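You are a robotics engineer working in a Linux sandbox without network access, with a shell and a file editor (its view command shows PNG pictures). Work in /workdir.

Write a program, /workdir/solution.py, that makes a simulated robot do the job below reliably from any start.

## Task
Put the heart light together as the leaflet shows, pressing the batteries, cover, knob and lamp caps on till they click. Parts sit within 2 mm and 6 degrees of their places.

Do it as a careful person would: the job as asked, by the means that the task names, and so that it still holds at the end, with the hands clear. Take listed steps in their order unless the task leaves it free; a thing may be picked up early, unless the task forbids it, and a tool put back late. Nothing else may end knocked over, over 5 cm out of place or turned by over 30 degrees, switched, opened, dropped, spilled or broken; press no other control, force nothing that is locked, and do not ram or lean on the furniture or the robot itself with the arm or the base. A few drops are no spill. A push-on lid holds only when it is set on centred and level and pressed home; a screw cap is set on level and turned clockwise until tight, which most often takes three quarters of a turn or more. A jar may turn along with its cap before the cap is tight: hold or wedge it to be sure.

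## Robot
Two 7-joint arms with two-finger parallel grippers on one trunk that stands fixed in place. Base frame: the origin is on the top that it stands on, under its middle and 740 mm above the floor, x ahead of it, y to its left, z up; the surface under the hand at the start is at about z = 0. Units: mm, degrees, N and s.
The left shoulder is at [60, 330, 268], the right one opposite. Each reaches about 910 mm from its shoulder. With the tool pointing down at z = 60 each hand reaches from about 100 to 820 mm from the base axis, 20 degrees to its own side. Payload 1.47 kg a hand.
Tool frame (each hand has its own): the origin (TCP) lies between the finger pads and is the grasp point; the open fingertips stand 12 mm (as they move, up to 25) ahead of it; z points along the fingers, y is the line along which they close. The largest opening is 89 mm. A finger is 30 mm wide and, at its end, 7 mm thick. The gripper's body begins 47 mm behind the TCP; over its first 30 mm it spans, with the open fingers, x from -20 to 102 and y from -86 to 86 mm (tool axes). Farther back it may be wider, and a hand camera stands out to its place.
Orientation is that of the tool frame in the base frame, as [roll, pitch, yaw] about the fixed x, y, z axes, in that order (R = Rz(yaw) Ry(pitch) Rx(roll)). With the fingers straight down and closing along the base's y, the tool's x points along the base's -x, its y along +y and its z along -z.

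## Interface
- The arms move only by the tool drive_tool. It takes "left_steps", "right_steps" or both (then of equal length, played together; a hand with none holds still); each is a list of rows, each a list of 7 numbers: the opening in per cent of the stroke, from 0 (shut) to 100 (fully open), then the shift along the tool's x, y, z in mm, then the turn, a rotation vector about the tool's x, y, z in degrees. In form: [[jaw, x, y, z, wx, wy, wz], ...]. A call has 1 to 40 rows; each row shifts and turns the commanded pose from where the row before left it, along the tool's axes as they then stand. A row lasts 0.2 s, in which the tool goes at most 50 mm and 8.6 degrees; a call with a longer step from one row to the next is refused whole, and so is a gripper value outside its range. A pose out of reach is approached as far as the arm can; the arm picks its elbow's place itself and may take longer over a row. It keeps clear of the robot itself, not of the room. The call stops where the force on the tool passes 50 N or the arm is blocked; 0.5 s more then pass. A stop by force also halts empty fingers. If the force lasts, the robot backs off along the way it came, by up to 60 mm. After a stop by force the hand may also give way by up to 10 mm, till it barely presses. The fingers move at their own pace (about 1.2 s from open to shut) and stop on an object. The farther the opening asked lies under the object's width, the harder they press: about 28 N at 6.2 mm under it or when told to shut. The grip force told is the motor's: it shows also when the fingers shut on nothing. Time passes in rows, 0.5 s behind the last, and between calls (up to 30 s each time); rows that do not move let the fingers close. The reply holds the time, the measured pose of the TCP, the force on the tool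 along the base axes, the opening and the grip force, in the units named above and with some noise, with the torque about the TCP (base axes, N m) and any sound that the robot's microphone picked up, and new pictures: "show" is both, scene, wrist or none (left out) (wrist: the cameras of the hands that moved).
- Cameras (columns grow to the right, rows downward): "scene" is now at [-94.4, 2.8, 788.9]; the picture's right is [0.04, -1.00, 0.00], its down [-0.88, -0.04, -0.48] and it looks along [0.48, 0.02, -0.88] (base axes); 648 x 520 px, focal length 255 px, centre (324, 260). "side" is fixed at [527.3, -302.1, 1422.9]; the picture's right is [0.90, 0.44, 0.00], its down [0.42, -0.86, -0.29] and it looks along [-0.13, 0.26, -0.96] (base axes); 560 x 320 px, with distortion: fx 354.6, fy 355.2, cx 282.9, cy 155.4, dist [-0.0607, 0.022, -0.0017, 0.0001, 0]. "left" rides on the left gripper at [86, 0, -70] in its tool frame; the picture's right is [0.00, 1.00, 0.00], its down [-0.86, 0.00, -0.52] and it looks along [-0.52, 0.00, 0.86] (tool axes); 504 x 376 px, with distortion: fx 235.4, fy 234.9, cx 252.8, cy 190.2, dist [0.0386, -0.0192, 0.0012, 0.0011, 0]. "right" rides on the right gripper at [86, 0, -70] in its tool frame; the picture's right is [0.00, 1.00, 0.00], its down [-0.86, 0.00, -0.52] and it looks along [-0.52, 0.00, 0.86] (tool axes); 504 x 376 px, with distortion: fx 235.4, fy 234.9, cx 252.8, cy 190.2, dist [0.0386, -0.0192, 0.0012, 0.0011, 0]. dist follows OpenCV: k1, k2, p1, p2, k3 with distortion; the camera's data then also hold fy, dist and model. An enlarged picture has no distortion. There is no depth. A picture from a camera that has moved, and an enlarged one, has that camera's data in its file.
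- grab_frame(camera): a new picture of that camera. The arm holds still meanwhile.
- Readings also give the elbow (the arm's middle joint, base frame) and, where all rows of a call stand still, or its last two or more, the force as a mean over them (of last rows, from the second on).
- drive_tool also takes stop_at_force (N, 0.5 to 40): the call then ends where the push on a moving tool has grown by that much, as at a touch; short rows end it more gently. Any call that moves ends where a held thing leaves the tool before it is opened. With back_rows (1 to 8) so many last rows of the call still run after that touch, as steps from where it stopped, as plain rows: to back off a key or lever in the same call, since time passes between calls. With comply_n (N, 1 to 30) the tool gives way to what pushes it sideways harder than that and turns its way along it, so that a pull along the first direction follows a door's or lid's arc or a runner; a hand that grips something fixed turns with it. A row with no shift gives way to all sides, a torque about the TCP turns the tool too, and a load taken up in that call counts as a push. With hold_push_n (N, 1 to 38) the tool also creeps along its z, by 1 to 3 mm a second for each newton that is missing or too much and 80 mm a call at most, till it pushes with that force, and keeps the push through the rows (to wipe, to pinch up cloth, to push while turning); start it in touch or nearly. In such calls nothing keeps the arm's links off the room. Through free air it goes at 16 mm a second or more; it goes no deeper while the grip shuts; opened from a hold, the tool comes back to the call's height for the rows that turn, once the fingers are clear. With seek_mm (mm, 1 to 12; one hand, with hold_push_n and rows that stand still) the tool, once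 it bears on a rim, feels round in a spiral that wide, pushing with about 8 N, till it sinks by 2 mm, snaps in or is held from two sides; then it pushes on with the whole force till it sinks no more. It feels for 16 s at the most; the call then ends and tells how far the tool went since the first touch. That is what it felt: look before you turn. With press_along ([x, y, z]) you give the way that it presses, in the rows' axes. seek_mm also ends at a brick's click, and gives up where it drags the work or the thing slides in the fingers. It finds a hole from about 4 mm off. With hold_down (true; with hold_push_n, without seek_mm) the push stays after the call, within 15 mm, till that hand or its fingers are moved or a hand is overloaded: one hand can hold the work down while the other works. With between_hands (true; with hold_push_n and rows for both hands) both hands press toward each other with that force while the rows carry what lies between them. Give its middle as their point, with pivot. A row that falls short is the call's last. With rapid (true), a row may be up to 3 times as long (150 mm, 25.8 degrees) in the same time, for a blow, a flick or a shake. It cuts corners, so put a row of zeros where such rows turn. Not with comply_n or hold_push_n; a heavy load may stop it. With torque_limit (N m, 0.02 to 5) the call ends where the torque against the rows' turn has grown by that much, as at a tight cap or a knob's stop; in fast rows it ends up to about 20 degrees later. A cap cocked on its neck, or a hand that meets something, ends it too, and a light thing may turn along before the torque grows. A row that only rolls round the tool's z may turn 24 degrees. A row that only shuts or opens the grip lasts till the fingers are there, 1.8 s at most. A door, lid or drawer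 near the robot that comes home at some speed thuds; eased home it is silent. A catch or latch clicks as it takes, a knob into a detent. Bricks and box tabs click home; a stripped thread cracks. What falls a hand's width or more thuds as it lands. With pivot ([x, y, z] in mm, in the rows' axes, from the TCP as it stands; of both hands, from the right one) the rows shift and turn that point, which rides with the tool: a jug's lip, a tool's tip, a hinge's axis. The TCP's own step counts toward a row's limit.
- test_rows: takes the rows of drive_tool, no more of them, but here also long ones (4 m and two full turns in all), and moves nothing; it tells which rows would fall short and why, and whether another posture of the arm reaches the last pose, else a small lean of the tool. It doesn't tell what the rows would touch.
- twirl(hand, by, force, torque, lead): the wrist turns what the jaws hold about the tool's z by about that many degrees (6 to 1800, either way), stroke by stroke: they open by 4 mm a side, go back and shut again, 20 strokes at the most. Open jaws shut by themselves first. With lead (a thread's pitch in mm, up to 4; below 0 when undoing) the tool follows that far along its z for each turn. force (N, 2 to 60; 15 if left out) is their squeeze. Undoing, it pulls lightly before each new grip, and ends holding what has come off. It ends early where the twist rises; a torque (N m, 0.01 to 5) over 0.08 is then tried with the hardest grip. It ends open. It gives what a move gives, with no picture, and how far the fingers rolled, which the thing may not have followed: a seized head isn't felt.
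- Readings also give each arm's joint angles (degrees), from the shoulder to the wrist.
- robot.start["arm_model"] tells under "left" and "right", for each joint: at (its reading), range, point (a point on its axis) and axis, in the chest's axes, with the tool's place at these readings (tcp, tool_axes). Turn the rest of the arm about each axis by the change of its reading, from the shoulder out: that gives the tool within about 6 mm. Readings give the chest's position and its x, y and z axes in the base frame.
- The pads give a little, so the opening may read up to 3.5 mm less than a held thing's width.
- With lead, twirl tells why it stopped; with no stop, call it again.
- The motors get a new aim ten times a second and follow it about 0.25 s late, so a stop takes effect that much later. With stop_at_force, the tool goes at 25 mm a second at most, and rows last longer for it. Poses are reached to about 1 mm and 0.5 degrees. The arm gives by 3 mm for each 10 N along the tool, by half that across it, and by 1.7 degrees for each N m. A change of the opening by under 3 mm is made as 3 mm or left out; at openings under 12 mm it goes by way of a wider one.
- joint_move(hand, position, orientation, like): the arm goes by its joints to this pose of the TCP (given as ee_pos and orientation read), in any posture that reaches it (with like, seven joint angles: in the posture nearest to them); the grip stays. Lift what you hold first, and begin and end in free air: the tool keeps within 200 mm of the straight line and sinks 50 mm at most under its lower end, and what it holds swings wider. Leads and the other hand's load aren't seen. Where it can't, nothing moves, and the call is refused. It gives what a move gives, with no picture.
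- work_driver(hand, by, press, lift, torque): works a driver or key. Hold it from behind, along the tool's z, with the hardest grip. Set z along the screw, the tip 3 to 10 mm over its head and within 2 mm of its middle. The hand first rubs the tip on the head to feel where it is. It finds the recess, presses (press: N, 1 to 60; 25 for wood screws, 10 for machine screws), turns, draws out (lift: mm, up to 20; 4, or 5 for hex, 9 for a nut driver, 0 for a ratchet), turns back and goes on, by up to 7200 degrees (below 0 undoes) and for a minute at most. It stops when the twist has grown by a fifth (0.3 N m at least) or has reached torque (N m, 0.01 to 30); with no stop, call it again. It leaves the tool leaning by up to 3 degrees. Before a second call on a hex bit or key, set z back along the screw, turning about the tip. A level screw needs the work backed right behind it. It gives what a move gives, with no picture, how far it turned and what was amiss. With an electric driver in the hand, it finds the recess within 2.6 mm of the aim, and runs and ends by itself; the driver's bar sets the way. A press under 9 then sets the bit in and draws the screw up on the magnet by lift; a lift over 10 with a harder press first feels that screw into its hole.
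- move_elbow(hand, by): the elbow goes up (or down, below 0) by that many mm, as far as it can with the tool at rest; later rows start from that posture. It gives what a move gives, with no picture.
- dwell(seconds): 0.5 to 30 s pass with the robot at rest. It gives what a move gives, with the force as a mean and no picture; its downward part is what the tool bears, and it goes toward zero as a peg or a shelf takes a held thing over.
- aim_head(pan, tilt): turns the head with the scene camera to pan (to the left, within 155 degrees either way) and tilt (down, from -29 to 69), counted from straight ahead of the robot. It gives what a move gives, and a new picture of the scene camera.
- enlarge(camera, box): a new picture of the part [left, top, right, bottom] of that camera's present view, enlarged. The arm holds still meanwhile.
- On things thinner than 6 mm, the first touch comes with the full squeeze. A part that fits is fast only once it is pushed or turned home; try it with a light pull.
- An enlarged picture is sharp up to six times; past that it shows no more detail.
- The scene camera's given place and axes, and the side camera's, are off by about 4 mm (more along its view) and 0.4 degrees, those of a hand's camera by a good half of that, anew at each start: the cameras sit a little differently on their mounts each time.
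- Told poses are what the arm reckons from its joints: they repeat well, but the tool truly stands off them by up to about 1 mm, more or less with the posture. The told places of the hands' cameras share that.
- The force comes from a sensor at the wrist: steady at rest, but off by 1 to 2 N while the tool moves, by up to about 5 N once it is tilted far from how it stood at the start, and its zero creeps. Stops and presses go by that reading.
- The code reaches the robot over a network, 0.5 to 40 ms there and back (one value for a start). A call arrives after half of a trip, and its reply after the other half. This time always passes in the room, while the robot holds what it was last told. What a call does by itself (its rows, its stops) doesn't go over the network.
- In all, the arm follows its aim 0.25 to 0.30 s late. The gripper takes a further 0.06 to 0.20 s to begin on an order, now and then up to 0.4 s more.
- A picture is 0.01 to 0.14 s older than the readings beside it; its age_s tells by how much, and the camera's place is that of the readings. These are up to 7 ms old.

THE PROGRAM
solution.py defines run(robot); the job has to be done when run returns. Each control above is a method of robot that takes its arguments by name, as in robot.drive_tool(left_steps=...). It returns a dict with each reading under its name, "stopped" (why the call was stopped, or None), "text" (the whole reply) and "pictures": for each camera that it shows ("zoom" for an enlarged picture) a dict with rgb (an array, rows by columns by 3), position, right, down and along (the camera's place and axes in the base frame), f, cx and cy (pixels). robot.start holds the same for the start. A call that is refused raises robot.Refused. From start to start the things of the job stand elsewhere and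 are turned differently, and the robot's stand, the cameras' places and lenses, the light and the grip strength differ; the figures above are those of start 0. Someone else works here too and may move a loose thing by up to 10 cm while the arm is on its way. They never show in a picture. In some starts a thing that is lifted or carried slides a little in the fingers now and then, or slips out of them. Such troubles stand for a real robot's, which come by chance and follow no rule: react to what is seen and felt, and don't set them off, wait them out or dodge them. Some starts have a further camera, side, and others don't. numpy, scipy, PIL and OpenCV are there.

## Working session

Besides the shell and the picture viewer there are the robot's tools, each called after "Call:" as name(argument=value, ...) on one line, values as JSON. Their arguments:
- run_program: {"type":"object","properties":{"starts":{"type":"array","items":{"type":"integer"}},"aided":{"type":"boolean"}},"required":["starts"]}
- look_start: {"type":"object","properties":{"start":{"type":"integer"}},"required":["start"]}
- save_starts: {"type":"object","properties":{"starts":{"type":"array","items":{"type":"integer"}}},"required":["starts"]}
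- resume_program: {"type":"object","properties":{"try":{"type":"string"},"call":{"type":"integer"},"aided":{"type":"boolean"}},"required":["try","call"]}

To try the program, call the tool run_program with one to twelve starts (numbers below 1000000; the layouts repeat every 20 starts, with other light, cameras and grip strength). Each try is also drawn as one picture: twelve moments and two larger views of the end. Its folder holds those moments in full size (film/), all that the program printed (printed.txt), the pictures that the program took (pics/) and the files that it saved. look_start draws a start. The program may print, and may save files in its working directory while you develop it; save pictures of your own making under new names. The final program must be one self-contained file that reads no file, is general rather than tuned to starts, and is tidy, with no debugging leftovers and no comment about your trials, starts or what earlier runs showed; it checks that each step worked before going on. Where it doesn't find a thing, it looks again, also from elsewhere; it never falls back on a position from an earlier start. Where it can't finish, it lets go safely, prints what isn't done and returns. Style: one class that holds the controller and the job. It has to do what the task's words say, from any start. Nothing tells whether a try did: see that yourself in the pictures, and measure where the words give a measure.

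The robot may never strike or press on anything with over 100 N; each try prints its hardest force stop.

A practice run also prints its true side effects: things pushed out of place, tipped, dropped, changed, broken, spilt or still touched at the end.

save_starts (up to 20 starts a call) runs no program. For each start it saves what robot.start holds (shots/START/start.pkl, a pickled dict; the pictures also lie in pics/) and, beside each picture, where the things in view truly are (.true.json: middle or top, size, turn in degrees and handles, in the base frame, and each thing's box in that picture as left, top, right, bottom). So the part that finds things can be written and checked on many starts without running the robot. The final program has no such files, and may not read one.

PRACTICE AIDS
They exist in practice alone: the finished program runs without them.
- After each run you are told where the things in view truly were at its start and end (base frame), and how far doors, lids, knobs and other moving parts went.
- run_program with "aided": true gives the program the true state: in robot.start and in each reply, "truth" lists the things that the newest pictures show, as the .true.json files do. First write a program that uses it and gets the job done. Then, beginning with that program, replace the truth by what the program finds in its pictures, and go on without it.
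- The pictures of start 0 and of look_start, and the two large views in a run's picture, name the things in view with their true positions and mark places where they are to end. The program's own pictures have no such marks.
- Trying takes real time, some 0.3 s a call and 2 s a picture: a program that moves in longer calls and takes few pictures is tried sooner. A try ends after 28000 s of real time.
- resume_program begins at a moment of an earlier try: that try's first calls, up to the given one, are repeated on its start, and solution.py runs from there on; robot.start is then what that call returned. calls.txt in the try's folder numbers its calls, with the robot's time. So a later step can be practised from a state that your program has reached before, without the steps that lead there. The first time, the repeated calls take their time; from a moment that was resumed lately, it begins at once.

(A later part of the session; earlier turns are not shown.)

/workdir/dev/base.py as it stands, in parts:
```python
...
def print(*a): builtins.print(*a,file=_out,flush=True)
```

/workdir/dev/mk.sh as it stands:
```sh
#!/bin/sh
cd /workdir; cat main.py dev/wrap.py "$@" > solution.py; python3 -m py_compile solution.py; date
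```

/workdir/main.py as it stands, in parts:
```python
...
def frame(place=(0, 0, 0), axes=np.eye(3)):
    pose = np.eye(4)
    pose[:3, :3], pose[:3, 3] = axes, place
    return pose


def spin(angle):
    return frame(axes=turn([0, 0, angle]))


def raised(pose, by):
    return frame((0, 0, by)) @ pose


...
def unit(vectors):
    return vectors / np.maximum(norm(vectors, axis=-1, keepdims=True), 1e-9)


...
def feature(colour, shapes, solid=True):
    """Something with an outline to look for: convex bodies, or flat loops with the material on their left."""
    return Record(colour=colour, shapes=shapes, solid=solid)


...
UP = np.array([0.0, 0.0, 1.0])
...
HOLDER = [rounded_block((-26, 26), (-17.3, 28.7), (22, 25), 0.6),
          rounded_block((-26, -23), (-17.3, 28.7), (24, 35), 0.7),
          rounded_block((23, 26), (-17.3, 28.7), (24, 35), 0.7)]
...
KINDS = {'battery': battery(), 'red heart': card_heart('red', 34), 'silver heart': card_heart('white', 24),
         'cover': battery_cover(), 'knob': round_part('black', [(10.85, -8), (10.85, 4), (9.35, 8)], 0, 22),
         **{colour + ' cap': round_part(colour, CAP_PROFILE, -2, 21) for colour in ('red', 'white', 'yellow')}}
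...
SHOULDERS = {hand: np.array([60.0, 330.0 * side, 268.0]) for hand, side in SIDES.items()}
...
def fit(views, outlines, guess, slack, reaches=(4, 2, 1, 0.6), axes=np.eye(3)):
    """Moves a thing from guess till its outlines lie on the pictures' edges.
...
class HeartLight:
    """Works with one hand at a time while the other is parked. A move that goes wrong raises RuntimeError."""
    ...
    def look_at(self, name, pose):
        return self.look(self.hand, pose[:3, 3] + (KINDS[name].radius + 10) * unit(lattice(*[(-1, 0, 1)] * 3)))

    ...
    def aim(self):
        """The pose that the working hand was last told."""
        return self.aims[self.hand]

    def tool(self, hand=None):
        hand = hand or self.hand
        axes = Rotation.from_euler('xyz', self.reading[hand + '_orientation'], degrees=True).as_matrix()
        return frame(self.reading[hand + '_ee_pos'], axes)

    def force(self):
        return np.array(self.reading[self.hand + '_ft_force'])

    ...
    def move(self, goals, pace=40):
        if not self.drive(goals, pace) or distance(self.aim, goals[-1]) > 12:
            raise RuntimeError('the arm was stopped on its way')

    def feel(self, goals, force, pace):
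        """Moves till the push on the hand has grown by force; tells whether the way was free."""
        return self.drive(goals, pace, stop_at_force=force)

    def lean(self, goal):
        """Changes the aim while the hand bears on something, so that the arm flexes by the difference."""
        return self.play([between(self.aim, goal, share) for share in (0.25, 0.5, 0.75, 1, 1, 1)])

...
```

View /workdir/start0/pics/000_scene.png

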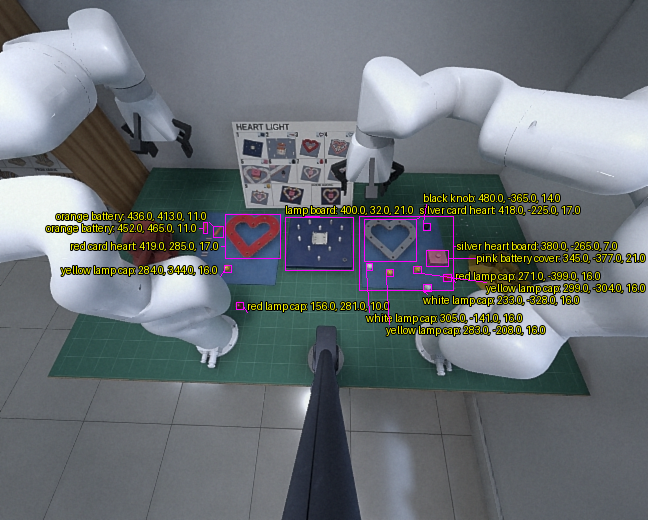

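```bash
cd /workdir && cat > dev/x_bat.py <<'E'
def _job(robot):
    J=HeartLight(robot);J.hand='left';J.openings['left']=0
    J.board=frame((344.63,-26.85,0))@spin(-173.7)
    up=J.aim.copy()
    def meas(tag):
        vs=[]
        for k,t in enumerate((raised(up,15),raised(up,15)@spin(70))):
            J.move([t],20);vs.append(J.look_at('cover',J.board@frame((0,5.7,30))))
            cv2.imwrite('bat_%s_%d.png'%(tag,k),np.uint8(vs[-1].rgb[...,::-1]))
        B=fit(vs,[feature('white',HOLDER)],J.board,(3,3,3,1,1,2)).pose
        for y in (18.7,-7.3):
            f=fit(vs,[KINDS['battery'].outline],B@frame((-.4,y,31)),(2,2,2,.1,4,2),(2,1,.6));p=inv(B)@f.pose
            print(tag,np.round(p[:3,3],2),'pitch %.1f'%np.degrees(np.arcsin(p[2,0])),round(f.score,2))
        print([(t['centre'],t['foot_top_z'],t['tilt']) for t in robot.grab_frame(camera='left')['truth'] if t['name']=='orange battery'])
        J.move([raised(up,15),up],20)
    meas('a')
    J.feel([raised(up,-16)],3,1);s=J.aim;print('touch',J.tool()[2,3])
    inward=unit((SHOULDERS['left']-s[:3,3])*(1,1,0))
    for i in range(4):
        J.clicked=False
        J.lean(frame(J.aim[:3,3]+5*(.55*inward-UP)+.4*J.force()*(1,1,0),J.aim[:3,:3]));print(J.tool()[:3,3],J.force(),J.clicked)
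    J.lean(s);J.move([up],10)
    meas('b')
E
sh dev/mk.sh dev/x_bat.py
```

```text
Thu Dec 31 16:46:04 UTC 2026
```

Call:
resume_program(try="023_start1006", call=119, aided=true)

```text
start 1006: the program ran to its end; ended at 198 s after 22 calls; force stops 0; side effects: none; picture: runs/024_start1006/film.png
truly, at the start (base frame, mm): lamp board middle [345.0, -27.0, 21.0], turned -174.0 degrees; red card heart middle [369.0, 235.0, 17.0], turned -90.0 degrees; silver card heart middle [368.0, -275.0, 17.0], turned -90.0 degrees; orange battery middle [343.0, 415.0, 11.0], turned 156.0 degrees; orange battery middle [238.0, 465.0, 5.0], turned -48.0 degrees; pink battery cover middle [295.0, -427.0, 21.0], turned -90.0 degrees; black knob middle [394.0, -451.0, 14.0], turned -60.0 degrees; red lamp cap middle [229.0, 180.0, 16.0], turned 174.0 degrees; red lamp cap middle [231.0, -451.0, 16.0], turned -76.0 degrees; white lamp cap middle [237.0, -216.0, 16.0], turned -49.0 degrees; white lamp cap middle [215.0, -370.0, 16.0], turned -90.0 degrees; white lamp cap middle [214.0, 347.0, 16.0], turned -111.0 degrees; white lamp cap middle [185.0, 270.0, 16.0], turned 40.0 degrees; yellow lamp cap middle [258.0, 407.0, 16.0], turned -62.0 degrees; yellow lamp cap middle [215.0, -315.0, 16.0], turned -90.0 degrees; yellow lamp cap middle [37.0, 201.0, 10.0], turned -48.0 degrees
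truly, at the end (base frame, mm): lamp board middle [346.0, -27.0, 21.0], turned -174.0 degrees; red card heart middle [369.0, 235.0, 17.0], turned -90.0 degrees; silver card heart middle [368.0, -275.0, 17.0], turned -90.0 degrees; orange battery middle [348.0, -46.0, 31.0], turned -174.0 degrees; orange battery middle [345.0, -20.0, 31.0], turned -174.0 degrees; pink battery cover middle [295.0, -427.0, 21.0], turned -90.0 degrees; black knob middle [394.0, -451.0, 14.0], turned -60.0 degrees; red lamp cap middle [229.0, 180.0, 16.0], turned 174.0 degrees; red lamp cap middle [231.0, -451.0, 16.0], turned -76.0 degrees; white lamp cap middle [237.0, -216.0, 16.0], turned -49.0 degrees; white lamp cap middle [215.0, -370.0, 16.0], turned -90.0 degrees; white lamp cap middle [214.0, 347.0, 16.0], turned -111.0 degrees; white lamp cap middle [185.0, 270.0, 16.0], turned 40.0 degrees; yellow lamp cap middle [258.0, 407.0, 16.0], turned -62.0 degrees; yellow lamp cap middle [215.0, -315.0, 16.0], turned -90.0 degrees; yellow lamp cap middle [37.0, 201.0, 10.0], turned -48.0 degrees
a [-1.81 19.3  29.68] pitch -2.6 0.81
a [-0.79 -6.63 31.61] pitch 0.5 0.88
[([348.0, -46.0, 31.0], [26.0, 37.0], 2), ([345.0, -20.0, 32.0], [27.0, 38.0], 176)]
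touch 61.7
[343.6 -19.1  61.4] [ 0.4 -1.   7.2] False
[343.2 -18.6  60.2] [ 1.2  0.8 14.6] False
[343.2 -18.4  60.1] [ 0.4  0.  23.1] False
[343.2 -18.3  60. ] [ 0.3 -0.2 29.9] False
b [-2.01 19.05 29.3 ] pitch -4.6 0.76
b [-1.46 -7.16 28.66] pitch -0.2 0.87
[([348.0, -46.0, 31.0], [26.0, 37.0], 2), ([345.0, -20.0, 31.0], [25.0, 37.0], 171)]
```

```bash
cd /workdir && ls && wc -l main.py
```

```text
__pycache__
dev
e_tmp.py
main.py
pics
runs
shots
solution.py
start0
v
1461 main.py
```

```bash
cd /workdir && sed -n 1,520p main.py
```

```text
"""Puts the heart light together as its leaflet shows.

Parts are found by colour, measured by fitting their outlines to enlarged hand camera pictures,
measured again in the fingers right above their seats, set in by touch and pressed till they click.
Lengths are in mm, angles in degrees, forces in N; a pose is a 4 x 4 matrix.
"""
import heapq
from functools import lru_cache
from itertools import product
from types import SimpleNamespace as Record

import cv2
import numpy as np
from numpy.linalg import inv, norm
from scipy.ndimage import distance_transform_edt, gaussian_filter1d, maximum_filter1d
from scipy.optimize import least_squares
from scipy.spatial.transform import Rotation


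# ---------------------------------------------------------------- geometry

def turn(vector):
    return Rotation.from_rotvec(vector, degrees=True).as_matrix()


def turn_of(matrix):
    return Rotation.from_matrix(matrix[:3, :3]).as_rotvec(degrees=True)


def frame(place=(0, 0, 0), axes=np.eye(3)):
    pose = np.eye(4)
    pose[:3, :3], pose[:3, 3] = axes, place
    return pose


def spin(angle):
    return frame(axes=turn([0, 0, angle]))


def raised(pose, by):
    return frame((0, 0, by)) @ pose


def backed(tool, by):
    return tool @ frame((0, 0, -by))


def carry(pose, points):
    return np.asarray(points, float) @ pose[:3, :3].T + pose[:3, 3]


def unit(vectors):
    return vectors / np.maximum(norm(vectors, axis=-1, keepdims=True), 1e-9)


def wrap(angle):
    return (angle + 180) % 360 - 180


def bearing(vector):
    return np.degrees(np.arctan2(vector[1], vector[0]))


def angle_between(a, b):
    return np.degrees(np.arctan2(norm(np.cross(a, b)), np.dot(a, b)))


def tilt(pose):
    return angle_between(pose[:3, 2], UP)


def distance(a, b):
    return norm(a[:3, 3] - b[:3, 3])


def twist(a, b):
    return norm(turn_of(inv(a) @ b))


def likeness(a, b):
    """1 for poses that are turned alike, falling to about a third at 20 degrees."""
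    return np.exp(8 * (np.sum(a[:3, :3] * b[:3, :3]) - 3))


def on_table(pose):
    return frame((*pose[:2, 3], 0)) @ spin(bearing(pose[:3, 0]))


def between(a, b, share):
    return frame(a[:3, 3] + share * (b[:3, 3] - a[:3, 3]), a[:3, :3] @ turn(share * turn_of(inv(a) @ b)))


def axes_from(z, near_x):
    """Axes with that z, and x as near to near_x as can be."""
    y = unit(np.cross(z, np.asarray(near_x) + (1e-4, 2e-4, 3e-4)))
    return np.c_[np.cross(y, z), y, z]


def pointing_down(heading, pitch=0.0):
    """Tool axes with the camera's side toward heading; a positive pitch lowers the camera."""
    return turn([0, 0, heading]) @ turn([0, pitch, 0]) @ np.diag([1.0, -1.0, -1.0])


def lathe(profile, at=(0, 0), sides=24):
    """Corners of a round body from its (radius, height) pairs."""
    a = np.arange(sides) * 2 * np.pi / sides
    return np.vstack([np.c_[at[0] + r * np.cos(a), at[1] + r * np.sin(a), np.full(sides, z)] for r, z in profile])


def lattice(xs, ys, zs):
    return np.array([[x, y, z] for x in xs for y in ys for z in zs], float)


def scaled(body, factor):
    return body.mean(0) + factor * (body - body.mean(0))


def rounded_block(xs, ys, zs, radius):
    corners = lattice(xs, ys, zs)
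    outward = np.sign(corners - corners.mean(0))
    return np.vstack([corners + radius * outward * (way - 1) for way in unit(lattice((0, 1), (0, 1), (0, 1))[1:])])


def heart_line(offset):
    """The line that runs by offset outside the row of lamps, anticlockwise from the tip."""
    tip = np.radians(np.linspace(-90, -42, 3))
    start = offset * np.c_[np.cos(tip), np.sin(tip)] if offset > 0 else np.array([[0, -offset / 0.669]])
    end = np.degrees(np.arccos(-39.8 / (43.7 + offset))) if offset > 0 else 155
    arc = np.radians(np.linspace(-42, end, 20))
    lobe = (39.8, 31.6) + (43.6 + offset) * np.c_[np.cos(arc), np.sin(arc)]
    half = np.vstack([start + (0, -77.7), lobe] + ([(-0.4 * offset, 49.6 + 0.95 * offset)] if offset < 0 else []))
    whole = np.vstack([half, half[:0:-1] * (-1, 1)])
    return np.c_[whole, np.zeros(len(whole))]


# ---------------------------------------------------------------- the kit
# The board's x points to the knob's side and its y to the heart's lobes; z = 0 is its underside.

def feature(colour, shapes, solid=True):
    """Something with an outline to look for: convex bodies, or flat loops with the material on their left."""
    return Record(colour=colour, shapes=shapes, solid=solid)


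def hold(place, heading, width, roll=0, cost=0.0, swivels=True):
    """A way to hold a part: the pads close along its y. If it swivels, the fingers may come at any angle."""
    pose = frame(place, turn([0, 0, heading]) @ turn([roll, 0, 0]))
    return Record(pose=pose, width=width, cost=cost, swivels=swivels)


def small_part(form, colour, bodies, holds, **sizes):
    corners = np.vstack(bodies)
    return Record(form=form, colour=colour, bodies=bodies, outline=feature(colour, bodies), holds=holds,
                  foot=-corners[:, 2].min(), top=corners[:, 2].max(), radius=norm(corners, axis=1).max(), **sizes)


def round_part(colour, profile, waist, width):
    body = lathe(profile)
    holds = [hold((0, 0, waist), heading, width) for heading in range(0, 360, 15)]
    holds += [hold((0, 0, 0), 0, np.ptp(body[:, 2]), roll, cost=40) for roll in (90, -90)]
    return small_part('round', colour, [body], holds, depths=(4, 1.5), entry=10, caught=5, release=0)


def battery():
    """Its nub is at +x."""
    body = lathe([(4.75, -21.55), (5.2, -21.05), (5.2, 21.05), (4.75, 21.55)])[:, [2, 0, 1]]
    holds = [hold((0, 0, 0), heading, 10.5, roll, abs(roll)) for heading in (0, 180) for roll in (0, 9, -9, 16, -16)]
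    holds += [hold((0.5, 0, 0), heading, 44, cost=70, swivels=False) for heading in (90, 270)]
    return small_part('battery', 'orange', [body], holds, depths=(3, 1.8), entry=10, caught=7.5, release=5)


def battery_cover():
    box = np.vstack([lattice((-x, x), (-y, y), (-10, 9)) for x, y in ((29.3, 24.5), (27.5, 26.3))])
    handle = lathe([(8, 9), (8, 18.5), (6.5, 20)])
    holds = [hold((0, 0, 15), heading, 16, swivels=False) for heading in range(0, 360, 15)]
    holds += [hold((0, 0, 0), heading, 58.6 if heading % 180 else 52.6, cost=30) for heading in range(0, 360, 90)]
    return small_part('cover', 'pink', [box, handle], holds, depths=(4,), entry=14, caught=6, release=0)


def card_heart(colour, width):
    holes = [lathe([(4.9, 0)], lamp, 8)[::-1] for lamp in LAMPS]
    outline = feature(colour, [heart_line(width / 2), heart_line(-width / 2)[::-1]] + holes, solid=False)
    discs = [lathe([(width / 2, -5), (width / 2, 0)], point, 12) for point in heart_line(0)[::2]]
    holds = [hold((side * x, y, 0), heading - side * 42, width, cost=-0.1 * y, swivels=False)
             for x, y in ((60.9, -10), (42, -31), (20, -55.5)) for side in (1, -1) for heading in (90, 270)]
    return Record(form='heart', colour=colour, bodies=[np.vstack(pair) for pair in zip(discs, discs[1:] + discs)],
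                  outline=outline, holds=holds, foot=5, top=0, radius=95 + width / 2,
                  depths=(6, 3.5), entry=20, caught=11, release=3)


UP = np.array([0.0, 0.0, 1.0])
MAT_TOP, BOARD_TOP, CLOTH_TOP = 6.0, 22.0, 70.0
LEVELS = np.array([BOARD_TOP + 10, BOARD_TOP, 14, MAT_TOP, 0])  # the heights at which a part may come to rest
HALF_OF_LAMPS = [(35.8, -37.94, 'white'), (71.6, 1.8, 'yellow'), (78.54, 51.55, 'white'), (39.77, 75.41, 'yellow')]
LAMPS = {(0, -77.7): 'red', (0, 49.57): 'red', **{(s * x, y): c for s in (1, -1) for x, y, c in HALF_OF_LAMPS}}
BULBS = [lathe([(4, 22), (4, 37), (2.9, 40), (1.4, 42)], lamp, 12) for lamp in LAMPS]
SLAB = rounded_block((-115, 115), (-105, 105), (0, BOARD_TOP), 4.5)
HOLDER = [rounded_block((-26, 26), (-17.3, 28.7), (22, 25), 0.6),
          rounded_block((-26, -23), (-17.3, 28.7), (24, 35), 0.7),
          rounded_block((23, 26), (-17.3, 28.7), (24, 35), 0.7)]
SHAFT = [lathe([(8.05, 24)], sides=6)[:, [1, 0, 2]] + (88, -77.8, 0), lathe([(3, 24), (3, 32), (1.8, 34)], (88, -77.8))]
CAP_PROFILE = [(10.4, -10), (10.4, 1), (9.3, 5.3), (6.4, 8.6), (2.5, 10)]
LEAFLET = np.vstack([lattice((-6, 150), (-220, 220), (0,)), lattice((135, 150), (-220, 220), (280,))])

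# depths: how far the fingertips reach past the place that they hold, at best and at least. The other three are
# heights above the part's seat: where it first meets the board's fittings (entry), where it can no longer fall
# off (caught), and the lowest that the fingers can bring it (release).
KINDS = {'battery': battery(), 'red heart': card_heart('red', 34), 'silver heart': card_heart('white', 24),
         'cover': battery_cover(), 'knob': round_part('black', [(10.85, -8), (10.85, 4), (9.35, 8)], 0, 22),
         **{colour + ' cap': round_part(colour, CAP_PROFILE, -2, 21) for colour in ('red', 'white', 'yellow')}}

# The leaflet's steps in their order: each part with its seat on the board.
STEPS = [('battery', (-0.4, 18.7, 30.6)), ('battery', (-0.4, -7.3, 30.6)),
         ('red heart', (0, 0, 27)), ('silver heart', (0, 0, 32)), ('cover', (0, 5.7, 32)), ('knob', (88, -77.8, 32.7))]
STEPS += [(colour + ' cap', (*lamp, 42.7))
          for colour in ('red', 'white', 'yellow') for lamp in LAMPS if LAMPS[lamp] == colour]


def bodies_of(name, pose):
    return [carry(pose, body) for body in KINDS[name].bodies]


def lowest(name, pose):
    return np.vstack(bodies_of(name, pose))[:, 2].min()


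def settled(name, pose, up=UP):
    """The same part, turned about its axis of symmetry till its y is level."""
    form = KINDS[name].form
    if form == 'round':
        return frame(pose[:3, 3], axes_from(pose[:3, 2], up))
    if form == 'battery':
        return frame(pose[:3, 3], axes_from(unit(up - pose[:3, 0] * (up @ pose[:3, 0])), pose[:3, 0]))
    return pose


def ways_to_lie(name, guess):
    """Turns from which to start when it isn't known how a part stands."""
    form = KINDS[name].form
    angles = []
    if form == 'battery':
        angles = [(0, 0, bearing(guess[:3, 0])), *product([0], [40], range(0, 360, 30))]
    if form == 'round':
        angles = [(0, 0, 0), (0, 180, 0), *product([0], [22], range(0, 360, 90))]
        angles += [*product([0], [95], range(0, 360, 30)), *product([0], [135], range(0, 360, 45))]
    if form == 'cover':
        angles = [(0, 0, heading) for heading in range(0, 180, 15)]
        angles += [(*side, heading) for side in ((90, 0), (0, 90)) for heading in range(0, 360, 20)]
    return [frame(axes=Rotation.from_euler('xyz', triple, degrees=True).as_matrix()) for triple in angles]


# ---------------------------------------------------------------- the robot's shape

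SIDES = {'left': 1, 'right': -1}
SHOULDERS = {hand: np.array([60.0, 330.0 * side, 268.0]) for hand, side in SIDES.items()}
COLUMNS = np.array([(60, 330), (60, -330), (0, 0)], float)  # the arms' bases and the head's mast
PLINTHS = [lathe([(radius, 70)], column) for radius, column in zip((74, 74, 55), COLUMNS)]
FULL_OPENING = 88.8
PARKING = (40, 380, 350)  # an idle hand's swing outward, distance from its shoulder and height


def fingertip(opening):
    """How far the fingertips stand ahead of the TCP."""
    return np.sqrt(55 ** 2 - ((opening - 18) / 2) ** 2) - 30


def finger_bodies(opening):
    """Convex bodies that hold all that the hand camera sees of the fingers."""
    tip, pad = fingertip(opening), opening / 2
    one = [lattice((-15.5, 15.5), (pad + 0.2, pad + 7.5), (tip - 42, tip + 2)),
           lattice((-10, 10), (pad + 5, pad + 14.5), (tip - 42, tip - 5)),
           np.vstack([lattice((-20, 20), (pad - 1, pad + 19), (tip - 37,)),
                      lattice((-20, 20), (min(pad - 1, 12), pad + 55), (tip - 66,))])]
    return one + [body * (1, -1, 1) for body in one]


@lru_cache
def hand_points(*openings):
    """Points on the hand's skin as it passes through these openings."""
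    half = [lattice((-30, 0, 30), (0, 25, 52), (-47,)), lattice((-38, 0, 38), (0, 52), (-110, -170)),
            lattice((-62,), (0, 20), (-80, -120)), lathe([(48, -240)], sides=8)]
    half += [lattice((x,), (0, 16), (z,)) for x, z in ((75, -75), (86, -68), (98, -61), (105, -73), (112, -85))]
    for opening in openings:
        tip, pad = fingertip(opening), opening / 2
        half += [lattice(np.linspace(-15, 15, 9), pad + np.array([0.5, 3.7, 7]), (tip,)),
                 lattice((-15, 15), (pad, pad + 7), tip - np.array([5, 10, 20, 35])),
                 lattice((-9, -3, 3, 9), (pad + 10, pad + 13.5), (tip - 6,))]
        half += [lattice((-14, 0, 14), (pad + out,), (tip - back,)) for out, back in ((18, 38), (30, 52), (44, 66))]
    points = np.vstack(half)
    return np.vstack([points, points * (1, -1, 1)])


def posture(hand, tool):
    """A quick estimate of how the arm stands for this pose of the tool.

    The wrist's angle is the camera's heading counted from the way the forearm points; its stop lies at 180.
    """
    along = tool[:3, 2]
    lean = unit(np.cross(along, UP)) * angle_between(along, -UP)
    flange = tool[:3, 3] - 247 * along - SHOULDERS[hand]
    stretch = norm(flange - 76 * unit(flange - along * (flange @ along)))
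    forearm = bearing(flange) - 20 * SIDES[hand]
    wrist = wrap(bearing(turn(-lean) @ tool[:3, 0]) - forearm)
    others = [column - SHOULDERS[hand][:2] for column in COLUMNS if column[1] != SHOULDERS[hand][1]]
    crowding = 240 - norm(flange[:2] - others, axis=1).min()
    strain = 0.3 * norm(lean) + 0.03 * abs(wrist) + 0.3 * max(abs(wrist) - 125, 0) + 0.5 * max(crowding, 0)
    strain += 0.02 * abs(stretch - 380) + 0.2 * max(stretch - 570, 0)
    strain += (0.4 + abs(wrist) / 150) * max(160 - stretch, 0) + 1.5 * max(135 - stretch, 0)
    return Record(lean=lean, heading=forearm + wrist, strain=strain, possible=100 < stretch < 635 and abs(wrist) < 160)


def strain_to_right(pose):
    """How hard it is to come at a part that lies on its side from its top's end, so as to stand it up."""
    tools = [frame(pose[:3, 3], pointing_down(bearing(pitch * pose[:3, 2]), pitch)) for pitch in (34, -40)]
    return min(posture(hand, tool).strain for hand in SIDES for tool in tools)


def lookout(hand, outward, radius, height):
    """The hand upright with a straight wrist, and the arm swung outward by that angle."""
    swing = spin(SIDES[hand] * outward)
    return frame((*SHOULDERS[hand][:2], height)) @ swing @ frame((radius, 0, 0), pointing_down(0))


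def clearance(heights, pose, points):
    placed = carry(pose, points)
    return (placed[:, 2] - heights[map_cells(placed)]).min()


def tightness(roomy, bare, pose, points):
    """What it costs to bring the hand this near to things, given their heights with and without a margin."""
    if clearance(roomy, pose, points) > 0.5:
        return 0.0
    gap = clearance(bare, pose, points)
    return 45 + 25 * max(0.3 - gap, 0) if gap > -2.5 else np.inf


def grasps_of(part):
    """For each way that the hand can face a part: its pose centred on it, and the grasps like that with their costs.

    A grasp is direct if the fingers run along the part's axis, as they must to seat it.
    """
    kind = KINDS[part.name]
    for way in kind.holds:
        place = part.pose @ way.pose
        slope = abs(90 - angle_between(place[:3, 1], UP))
        plumb = np.degrees(np.arctan2(place[2, 0], place[2, 2]))
        leans = [0] if abs(plumb) < 45 else []
        if way.swivels:
            leans += [plumb + pitch for pitch in (0, 10, 18, 26, 34, -15, -25, -35, -45, -55) if abs(plumb + pitch) > 6]
        for lean in leans if slope < 32 else ():
            centred = place @ frame(axes=pointing_down(0, lean))
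            skew = angle_between(-centred[:3, 2], settled(part.name, part.pose, -centred[:3, 2])[:3, 2])
            grasps = []
            for shift, depth, room in product((0, 4, -4, 8, -8, 11, -11), kind.depths, (16, 7, 4)):
                cost = way.cost + 0.4 * slope + (40 + 0.8 * skew) * (skew > 3)
                cost += 0.2 * shift ** 2 + 4 * (kind.depths[0] - depth) + 300 / room ** 2
                grasps.append(Record(tool=centred @ frame((shift, 0, depth - fingertip(way.width))), centred=centred,
                                     width=way.width, opening=way.width + room, direct=skew <= 3, cost=cost))
            yield centred, grasps


def as_held(part, tool, width):
    """A part as the load of a hand at that pose."""
    return Record(name=part.name, grip=inv(tool) @ settled(part.name, part.pose, -tool[:3, 2]), width=width)


# ---------------------------------------------------------------- pictures

def pixels(view, points):
    local = (np.asarray(points, float) - view.pose[:3, 3]) @ view.pose[:3, :3]
    return view.centre + view.f * local[..., :2] / np.maximum(local[..., 2:], 1.0)


def distance_ahead(view, points):
    return (np.asarray(points, float) - view.pose[:3, 3]) @ view.pose[:3, 2]


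def sight(view, spots):
    flat = (np.asarray(spots, float) - view.centre) / view.f
    return np.concatenate([flat, np.ones_like(flat[..., :1])], -1) @ view.pose[:3, :3].T


def seen_at_height(view, points, height):
    """Where the lines of sight through these points cross that height."""
    eye = view.pose[:3, 3]
    rays = np.asarray(points, float) - eye
    return eye + rays * (height - eye[2]) / np.minimum(rays[..., 2:], -0.1 * norm(rays, axis=-1, keepdims=True))


def colours_at(view, spots):
    return cv2.remap(view.rgb, np.float32(spots), None, cv2.INTER_LINEAR, borderMode=cv2.BORDER_REPLICATE)


def hull_order(spots):
    return cv2.convexHull(np.float32(spots), clockwise=True, returnPoints=False).ravel()


def covered(spots, corners, margin):
    """Which spots lie within margin of the corners' convex hull."""
    if np.any(spots.min(0) > corners.max(0) + margin) or np.any(spots.max(0) < corners.min(0) - margin):
        return np.zeros(len(spots), bool)
    hull = corners[hull_order(corners)]
    outward = unit(np.roll(hull, -1, 0) - hull)[:, ::-1] * (-1, 1)
    return (spots @ outward.T - (hull * outward).sum(1)).max(1) < margin


def visible(view, points):
    spots, ahead = pixels(view, points), distance_ahead(view, points)
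    keep = np.all((spots > 4) & (spots < np.array(view.rgb.shape[1::-1]) - 5), 1) & (ahead > 20)
    for body in view.screens:
        if keep.any():
            keep &= ~(covered(spots, pixels(view, body), 2.0) & (ahead > distance_ahead(view, body).min()))
    return keep


def disc(radius):
    return np.uint8(np.hypot(*np.mgrid[-radius:radius + 1, -radius:radius + 1]) <= radius + 0.45)


def opened(mask, radius):
    return cv2.morphologyEx(np.uint8(mask), cv2.MORPH_OPEN, disc(radius)) > 0


def closed(mask, radius):
    return cv2.morphologyEx(np.uint8(mask), cv2.MORPH_CLOSE, disc(radius)) > 0


def blobs(mask, least):
    """The (row, column) cells of each patch of at least that many cells."""
    count, labels, stats, _ = cv2.connectedComponentsWithStats(np.uint8(mask))
    return [np.argwhere(labels == k) for k in range(1, count) if stats[k, cv2.CC_STAT_AREA] >= least]


def colour_masks(rgb):
    hue, saturation, value = cv2.split(cv2.cvtColor(rgb, cv2.COLOR_RGB2HSV))
    red, green, blue = cv2.split(rgb)
    cool = (np.maximum(green, blue) - red) / (value + 5)
    bluish = (cool > 0.25) & (hue > 190) & (hue < 260)
    return {'red': ((hue > 345) | (hue < 11)) & (saturation > 0.35),
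            'orange': (hue >= 11) & (hue < 35) & (saturation > 0.35),
            'yellow': (hue >= 35) & (hue < 68) & (saturation > 0.36),
            'pink': (hue > 295) & (hue <= 345) & (saturation > 0.17),
            'grey': (saturation < 0.3) & ~((hue > 110) & (hue < 190) & (saturation > 0.16)),
            'table': (cool > 0.16) & (hue > 110) & (hue <= 190),
            'mat': bluish & (hue < 222.5) & (cool > 0.3),
            'navy': bluish & (hue >= 222.5)}


def mask_name(colour):
    return 'grey' if colour in ('white', 'black') else colour


def tint(colour, rgb):
    """A measure that is higher on a thing of that colour than on whatever lies round it."""
    red, green, blue = rgb[..., 0], rgb[..., 1], rgb[..., 2]
    if colour == 'red':
        return red - green
    if colour == 'pink':
        return 200 * (red - green) / (red + green + 30)
    if colour in ('yellow', 'orange'):
        return 0.7 * (red - blue)
    if colour == 'white':
        return 1.5 * red - 0.8 * np.maximum(green, blue) - 2 * np.maximum(red - green - 10, 0)
    if colour == 'black':
        return 1.5 * red - 2 * np.maximum(green, blue)
    return 1.2 * red + 0.5 * blue - 1.8 * green


def sample_loop(loop, spots, spacing):
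    """Evenly spaced points of a closed line, and its outward normals in the picture."""
    sides = np.roll(spots, -1, 0) - spots
    lengths = norm(sides, axis=1) + 1e-9
    ends = np.cumsum(lengths)
    count = int(np.clip(ends[-1] / spacing, 12, 400))
    at = (np.arange(count) + 0.5) * ends[-1] / count
    side = np.searchsorted(ends, at)
    share = 1 - (ends[side] - at) / lengths[side]
    points = loop[side] + share[:, None] * (np.roll(loop, -1, 0) - loop)[side]
    return points, (sides[side] / lengths[side, None])[:, ::-1] * (-1, 1)


def contour(view, pose, outline):
    """The points of a thing that make its visible outline in this view, and the outline's normals."""
    spacing = max(4.0, view.f / max(distance_ahead(view, pose[:3, 3]), 60))
    drawn = [pixels(view, carry(pose, shape)) for shape in outline.shapes]
    points, normals = [], []
    for shape, spots in zip(outline.shapes, drawn):
        order = hull_order(spots) if outline.solid else slice(None)
        found, outward = sample_loop(shape[order], spots[order], spacing)
        keep = np.ones(len(found), bool)
        if outline.solid:
            at = pixels(view, carry(pose, found))
            for other in drawn:
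                if other is not spots:
                    keep &= ~covered(at, other, 0.5)
        points.append(found[keep])
        normals.append(outward[keep])
    points, normals = np.vstack(points), np.vstack(normals)
    keep = visible(view, carry(pose, points))
    return points[keep], normals[keep]


def match_edges(view, pose, outline, reach):
    """Finds the picture's edges within reach of the outline; each gives a plane that its point must lie in."""
    points, normals = contour(view, pose, outline)
    if not len(points):
        return None
    placed = carry(pose, points)
    spots, scale = pixels(view, placed), view.f / distance_ahead(view, placed)
    span = np.maximum(reach * scale, 2.0)[:, None]
    step = np.maximum(span[:, 0] / 14, 0.5)
    offsets = step[:, None] * np.arange(-18, 19)
    along = normals[:, ::-1] * (1, -1)
    grid = spots[:, None] + offsets[..., None] * normals[:, None]
    profile = np.mean([colours_at(view, grid + aside * along[:, None]) for aside in (-1.3, 0, 1.3)], 0)
    fall = -gaussian_filter1d(tint(outline.colour, profile), 1.4, axis=1, order=1)
    if reach <= 1.5:
        change = norm(gaussian_filter1d(profile, 1.4, axis=1, order=1), axis=2)
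        fall = np.maximum(np.minimum(fall + 0.5 * change, 4 * fall), 0.25 * change)
    peak = (fall >= np.roll(fall, 1, 1)) & (fall > np.roll(fall, -1, 1)) & (abs(offsets) <= span)
    score = np.where(peak, fall * (1 - 0.5 * (offsets / span) ** 2), 0)
```

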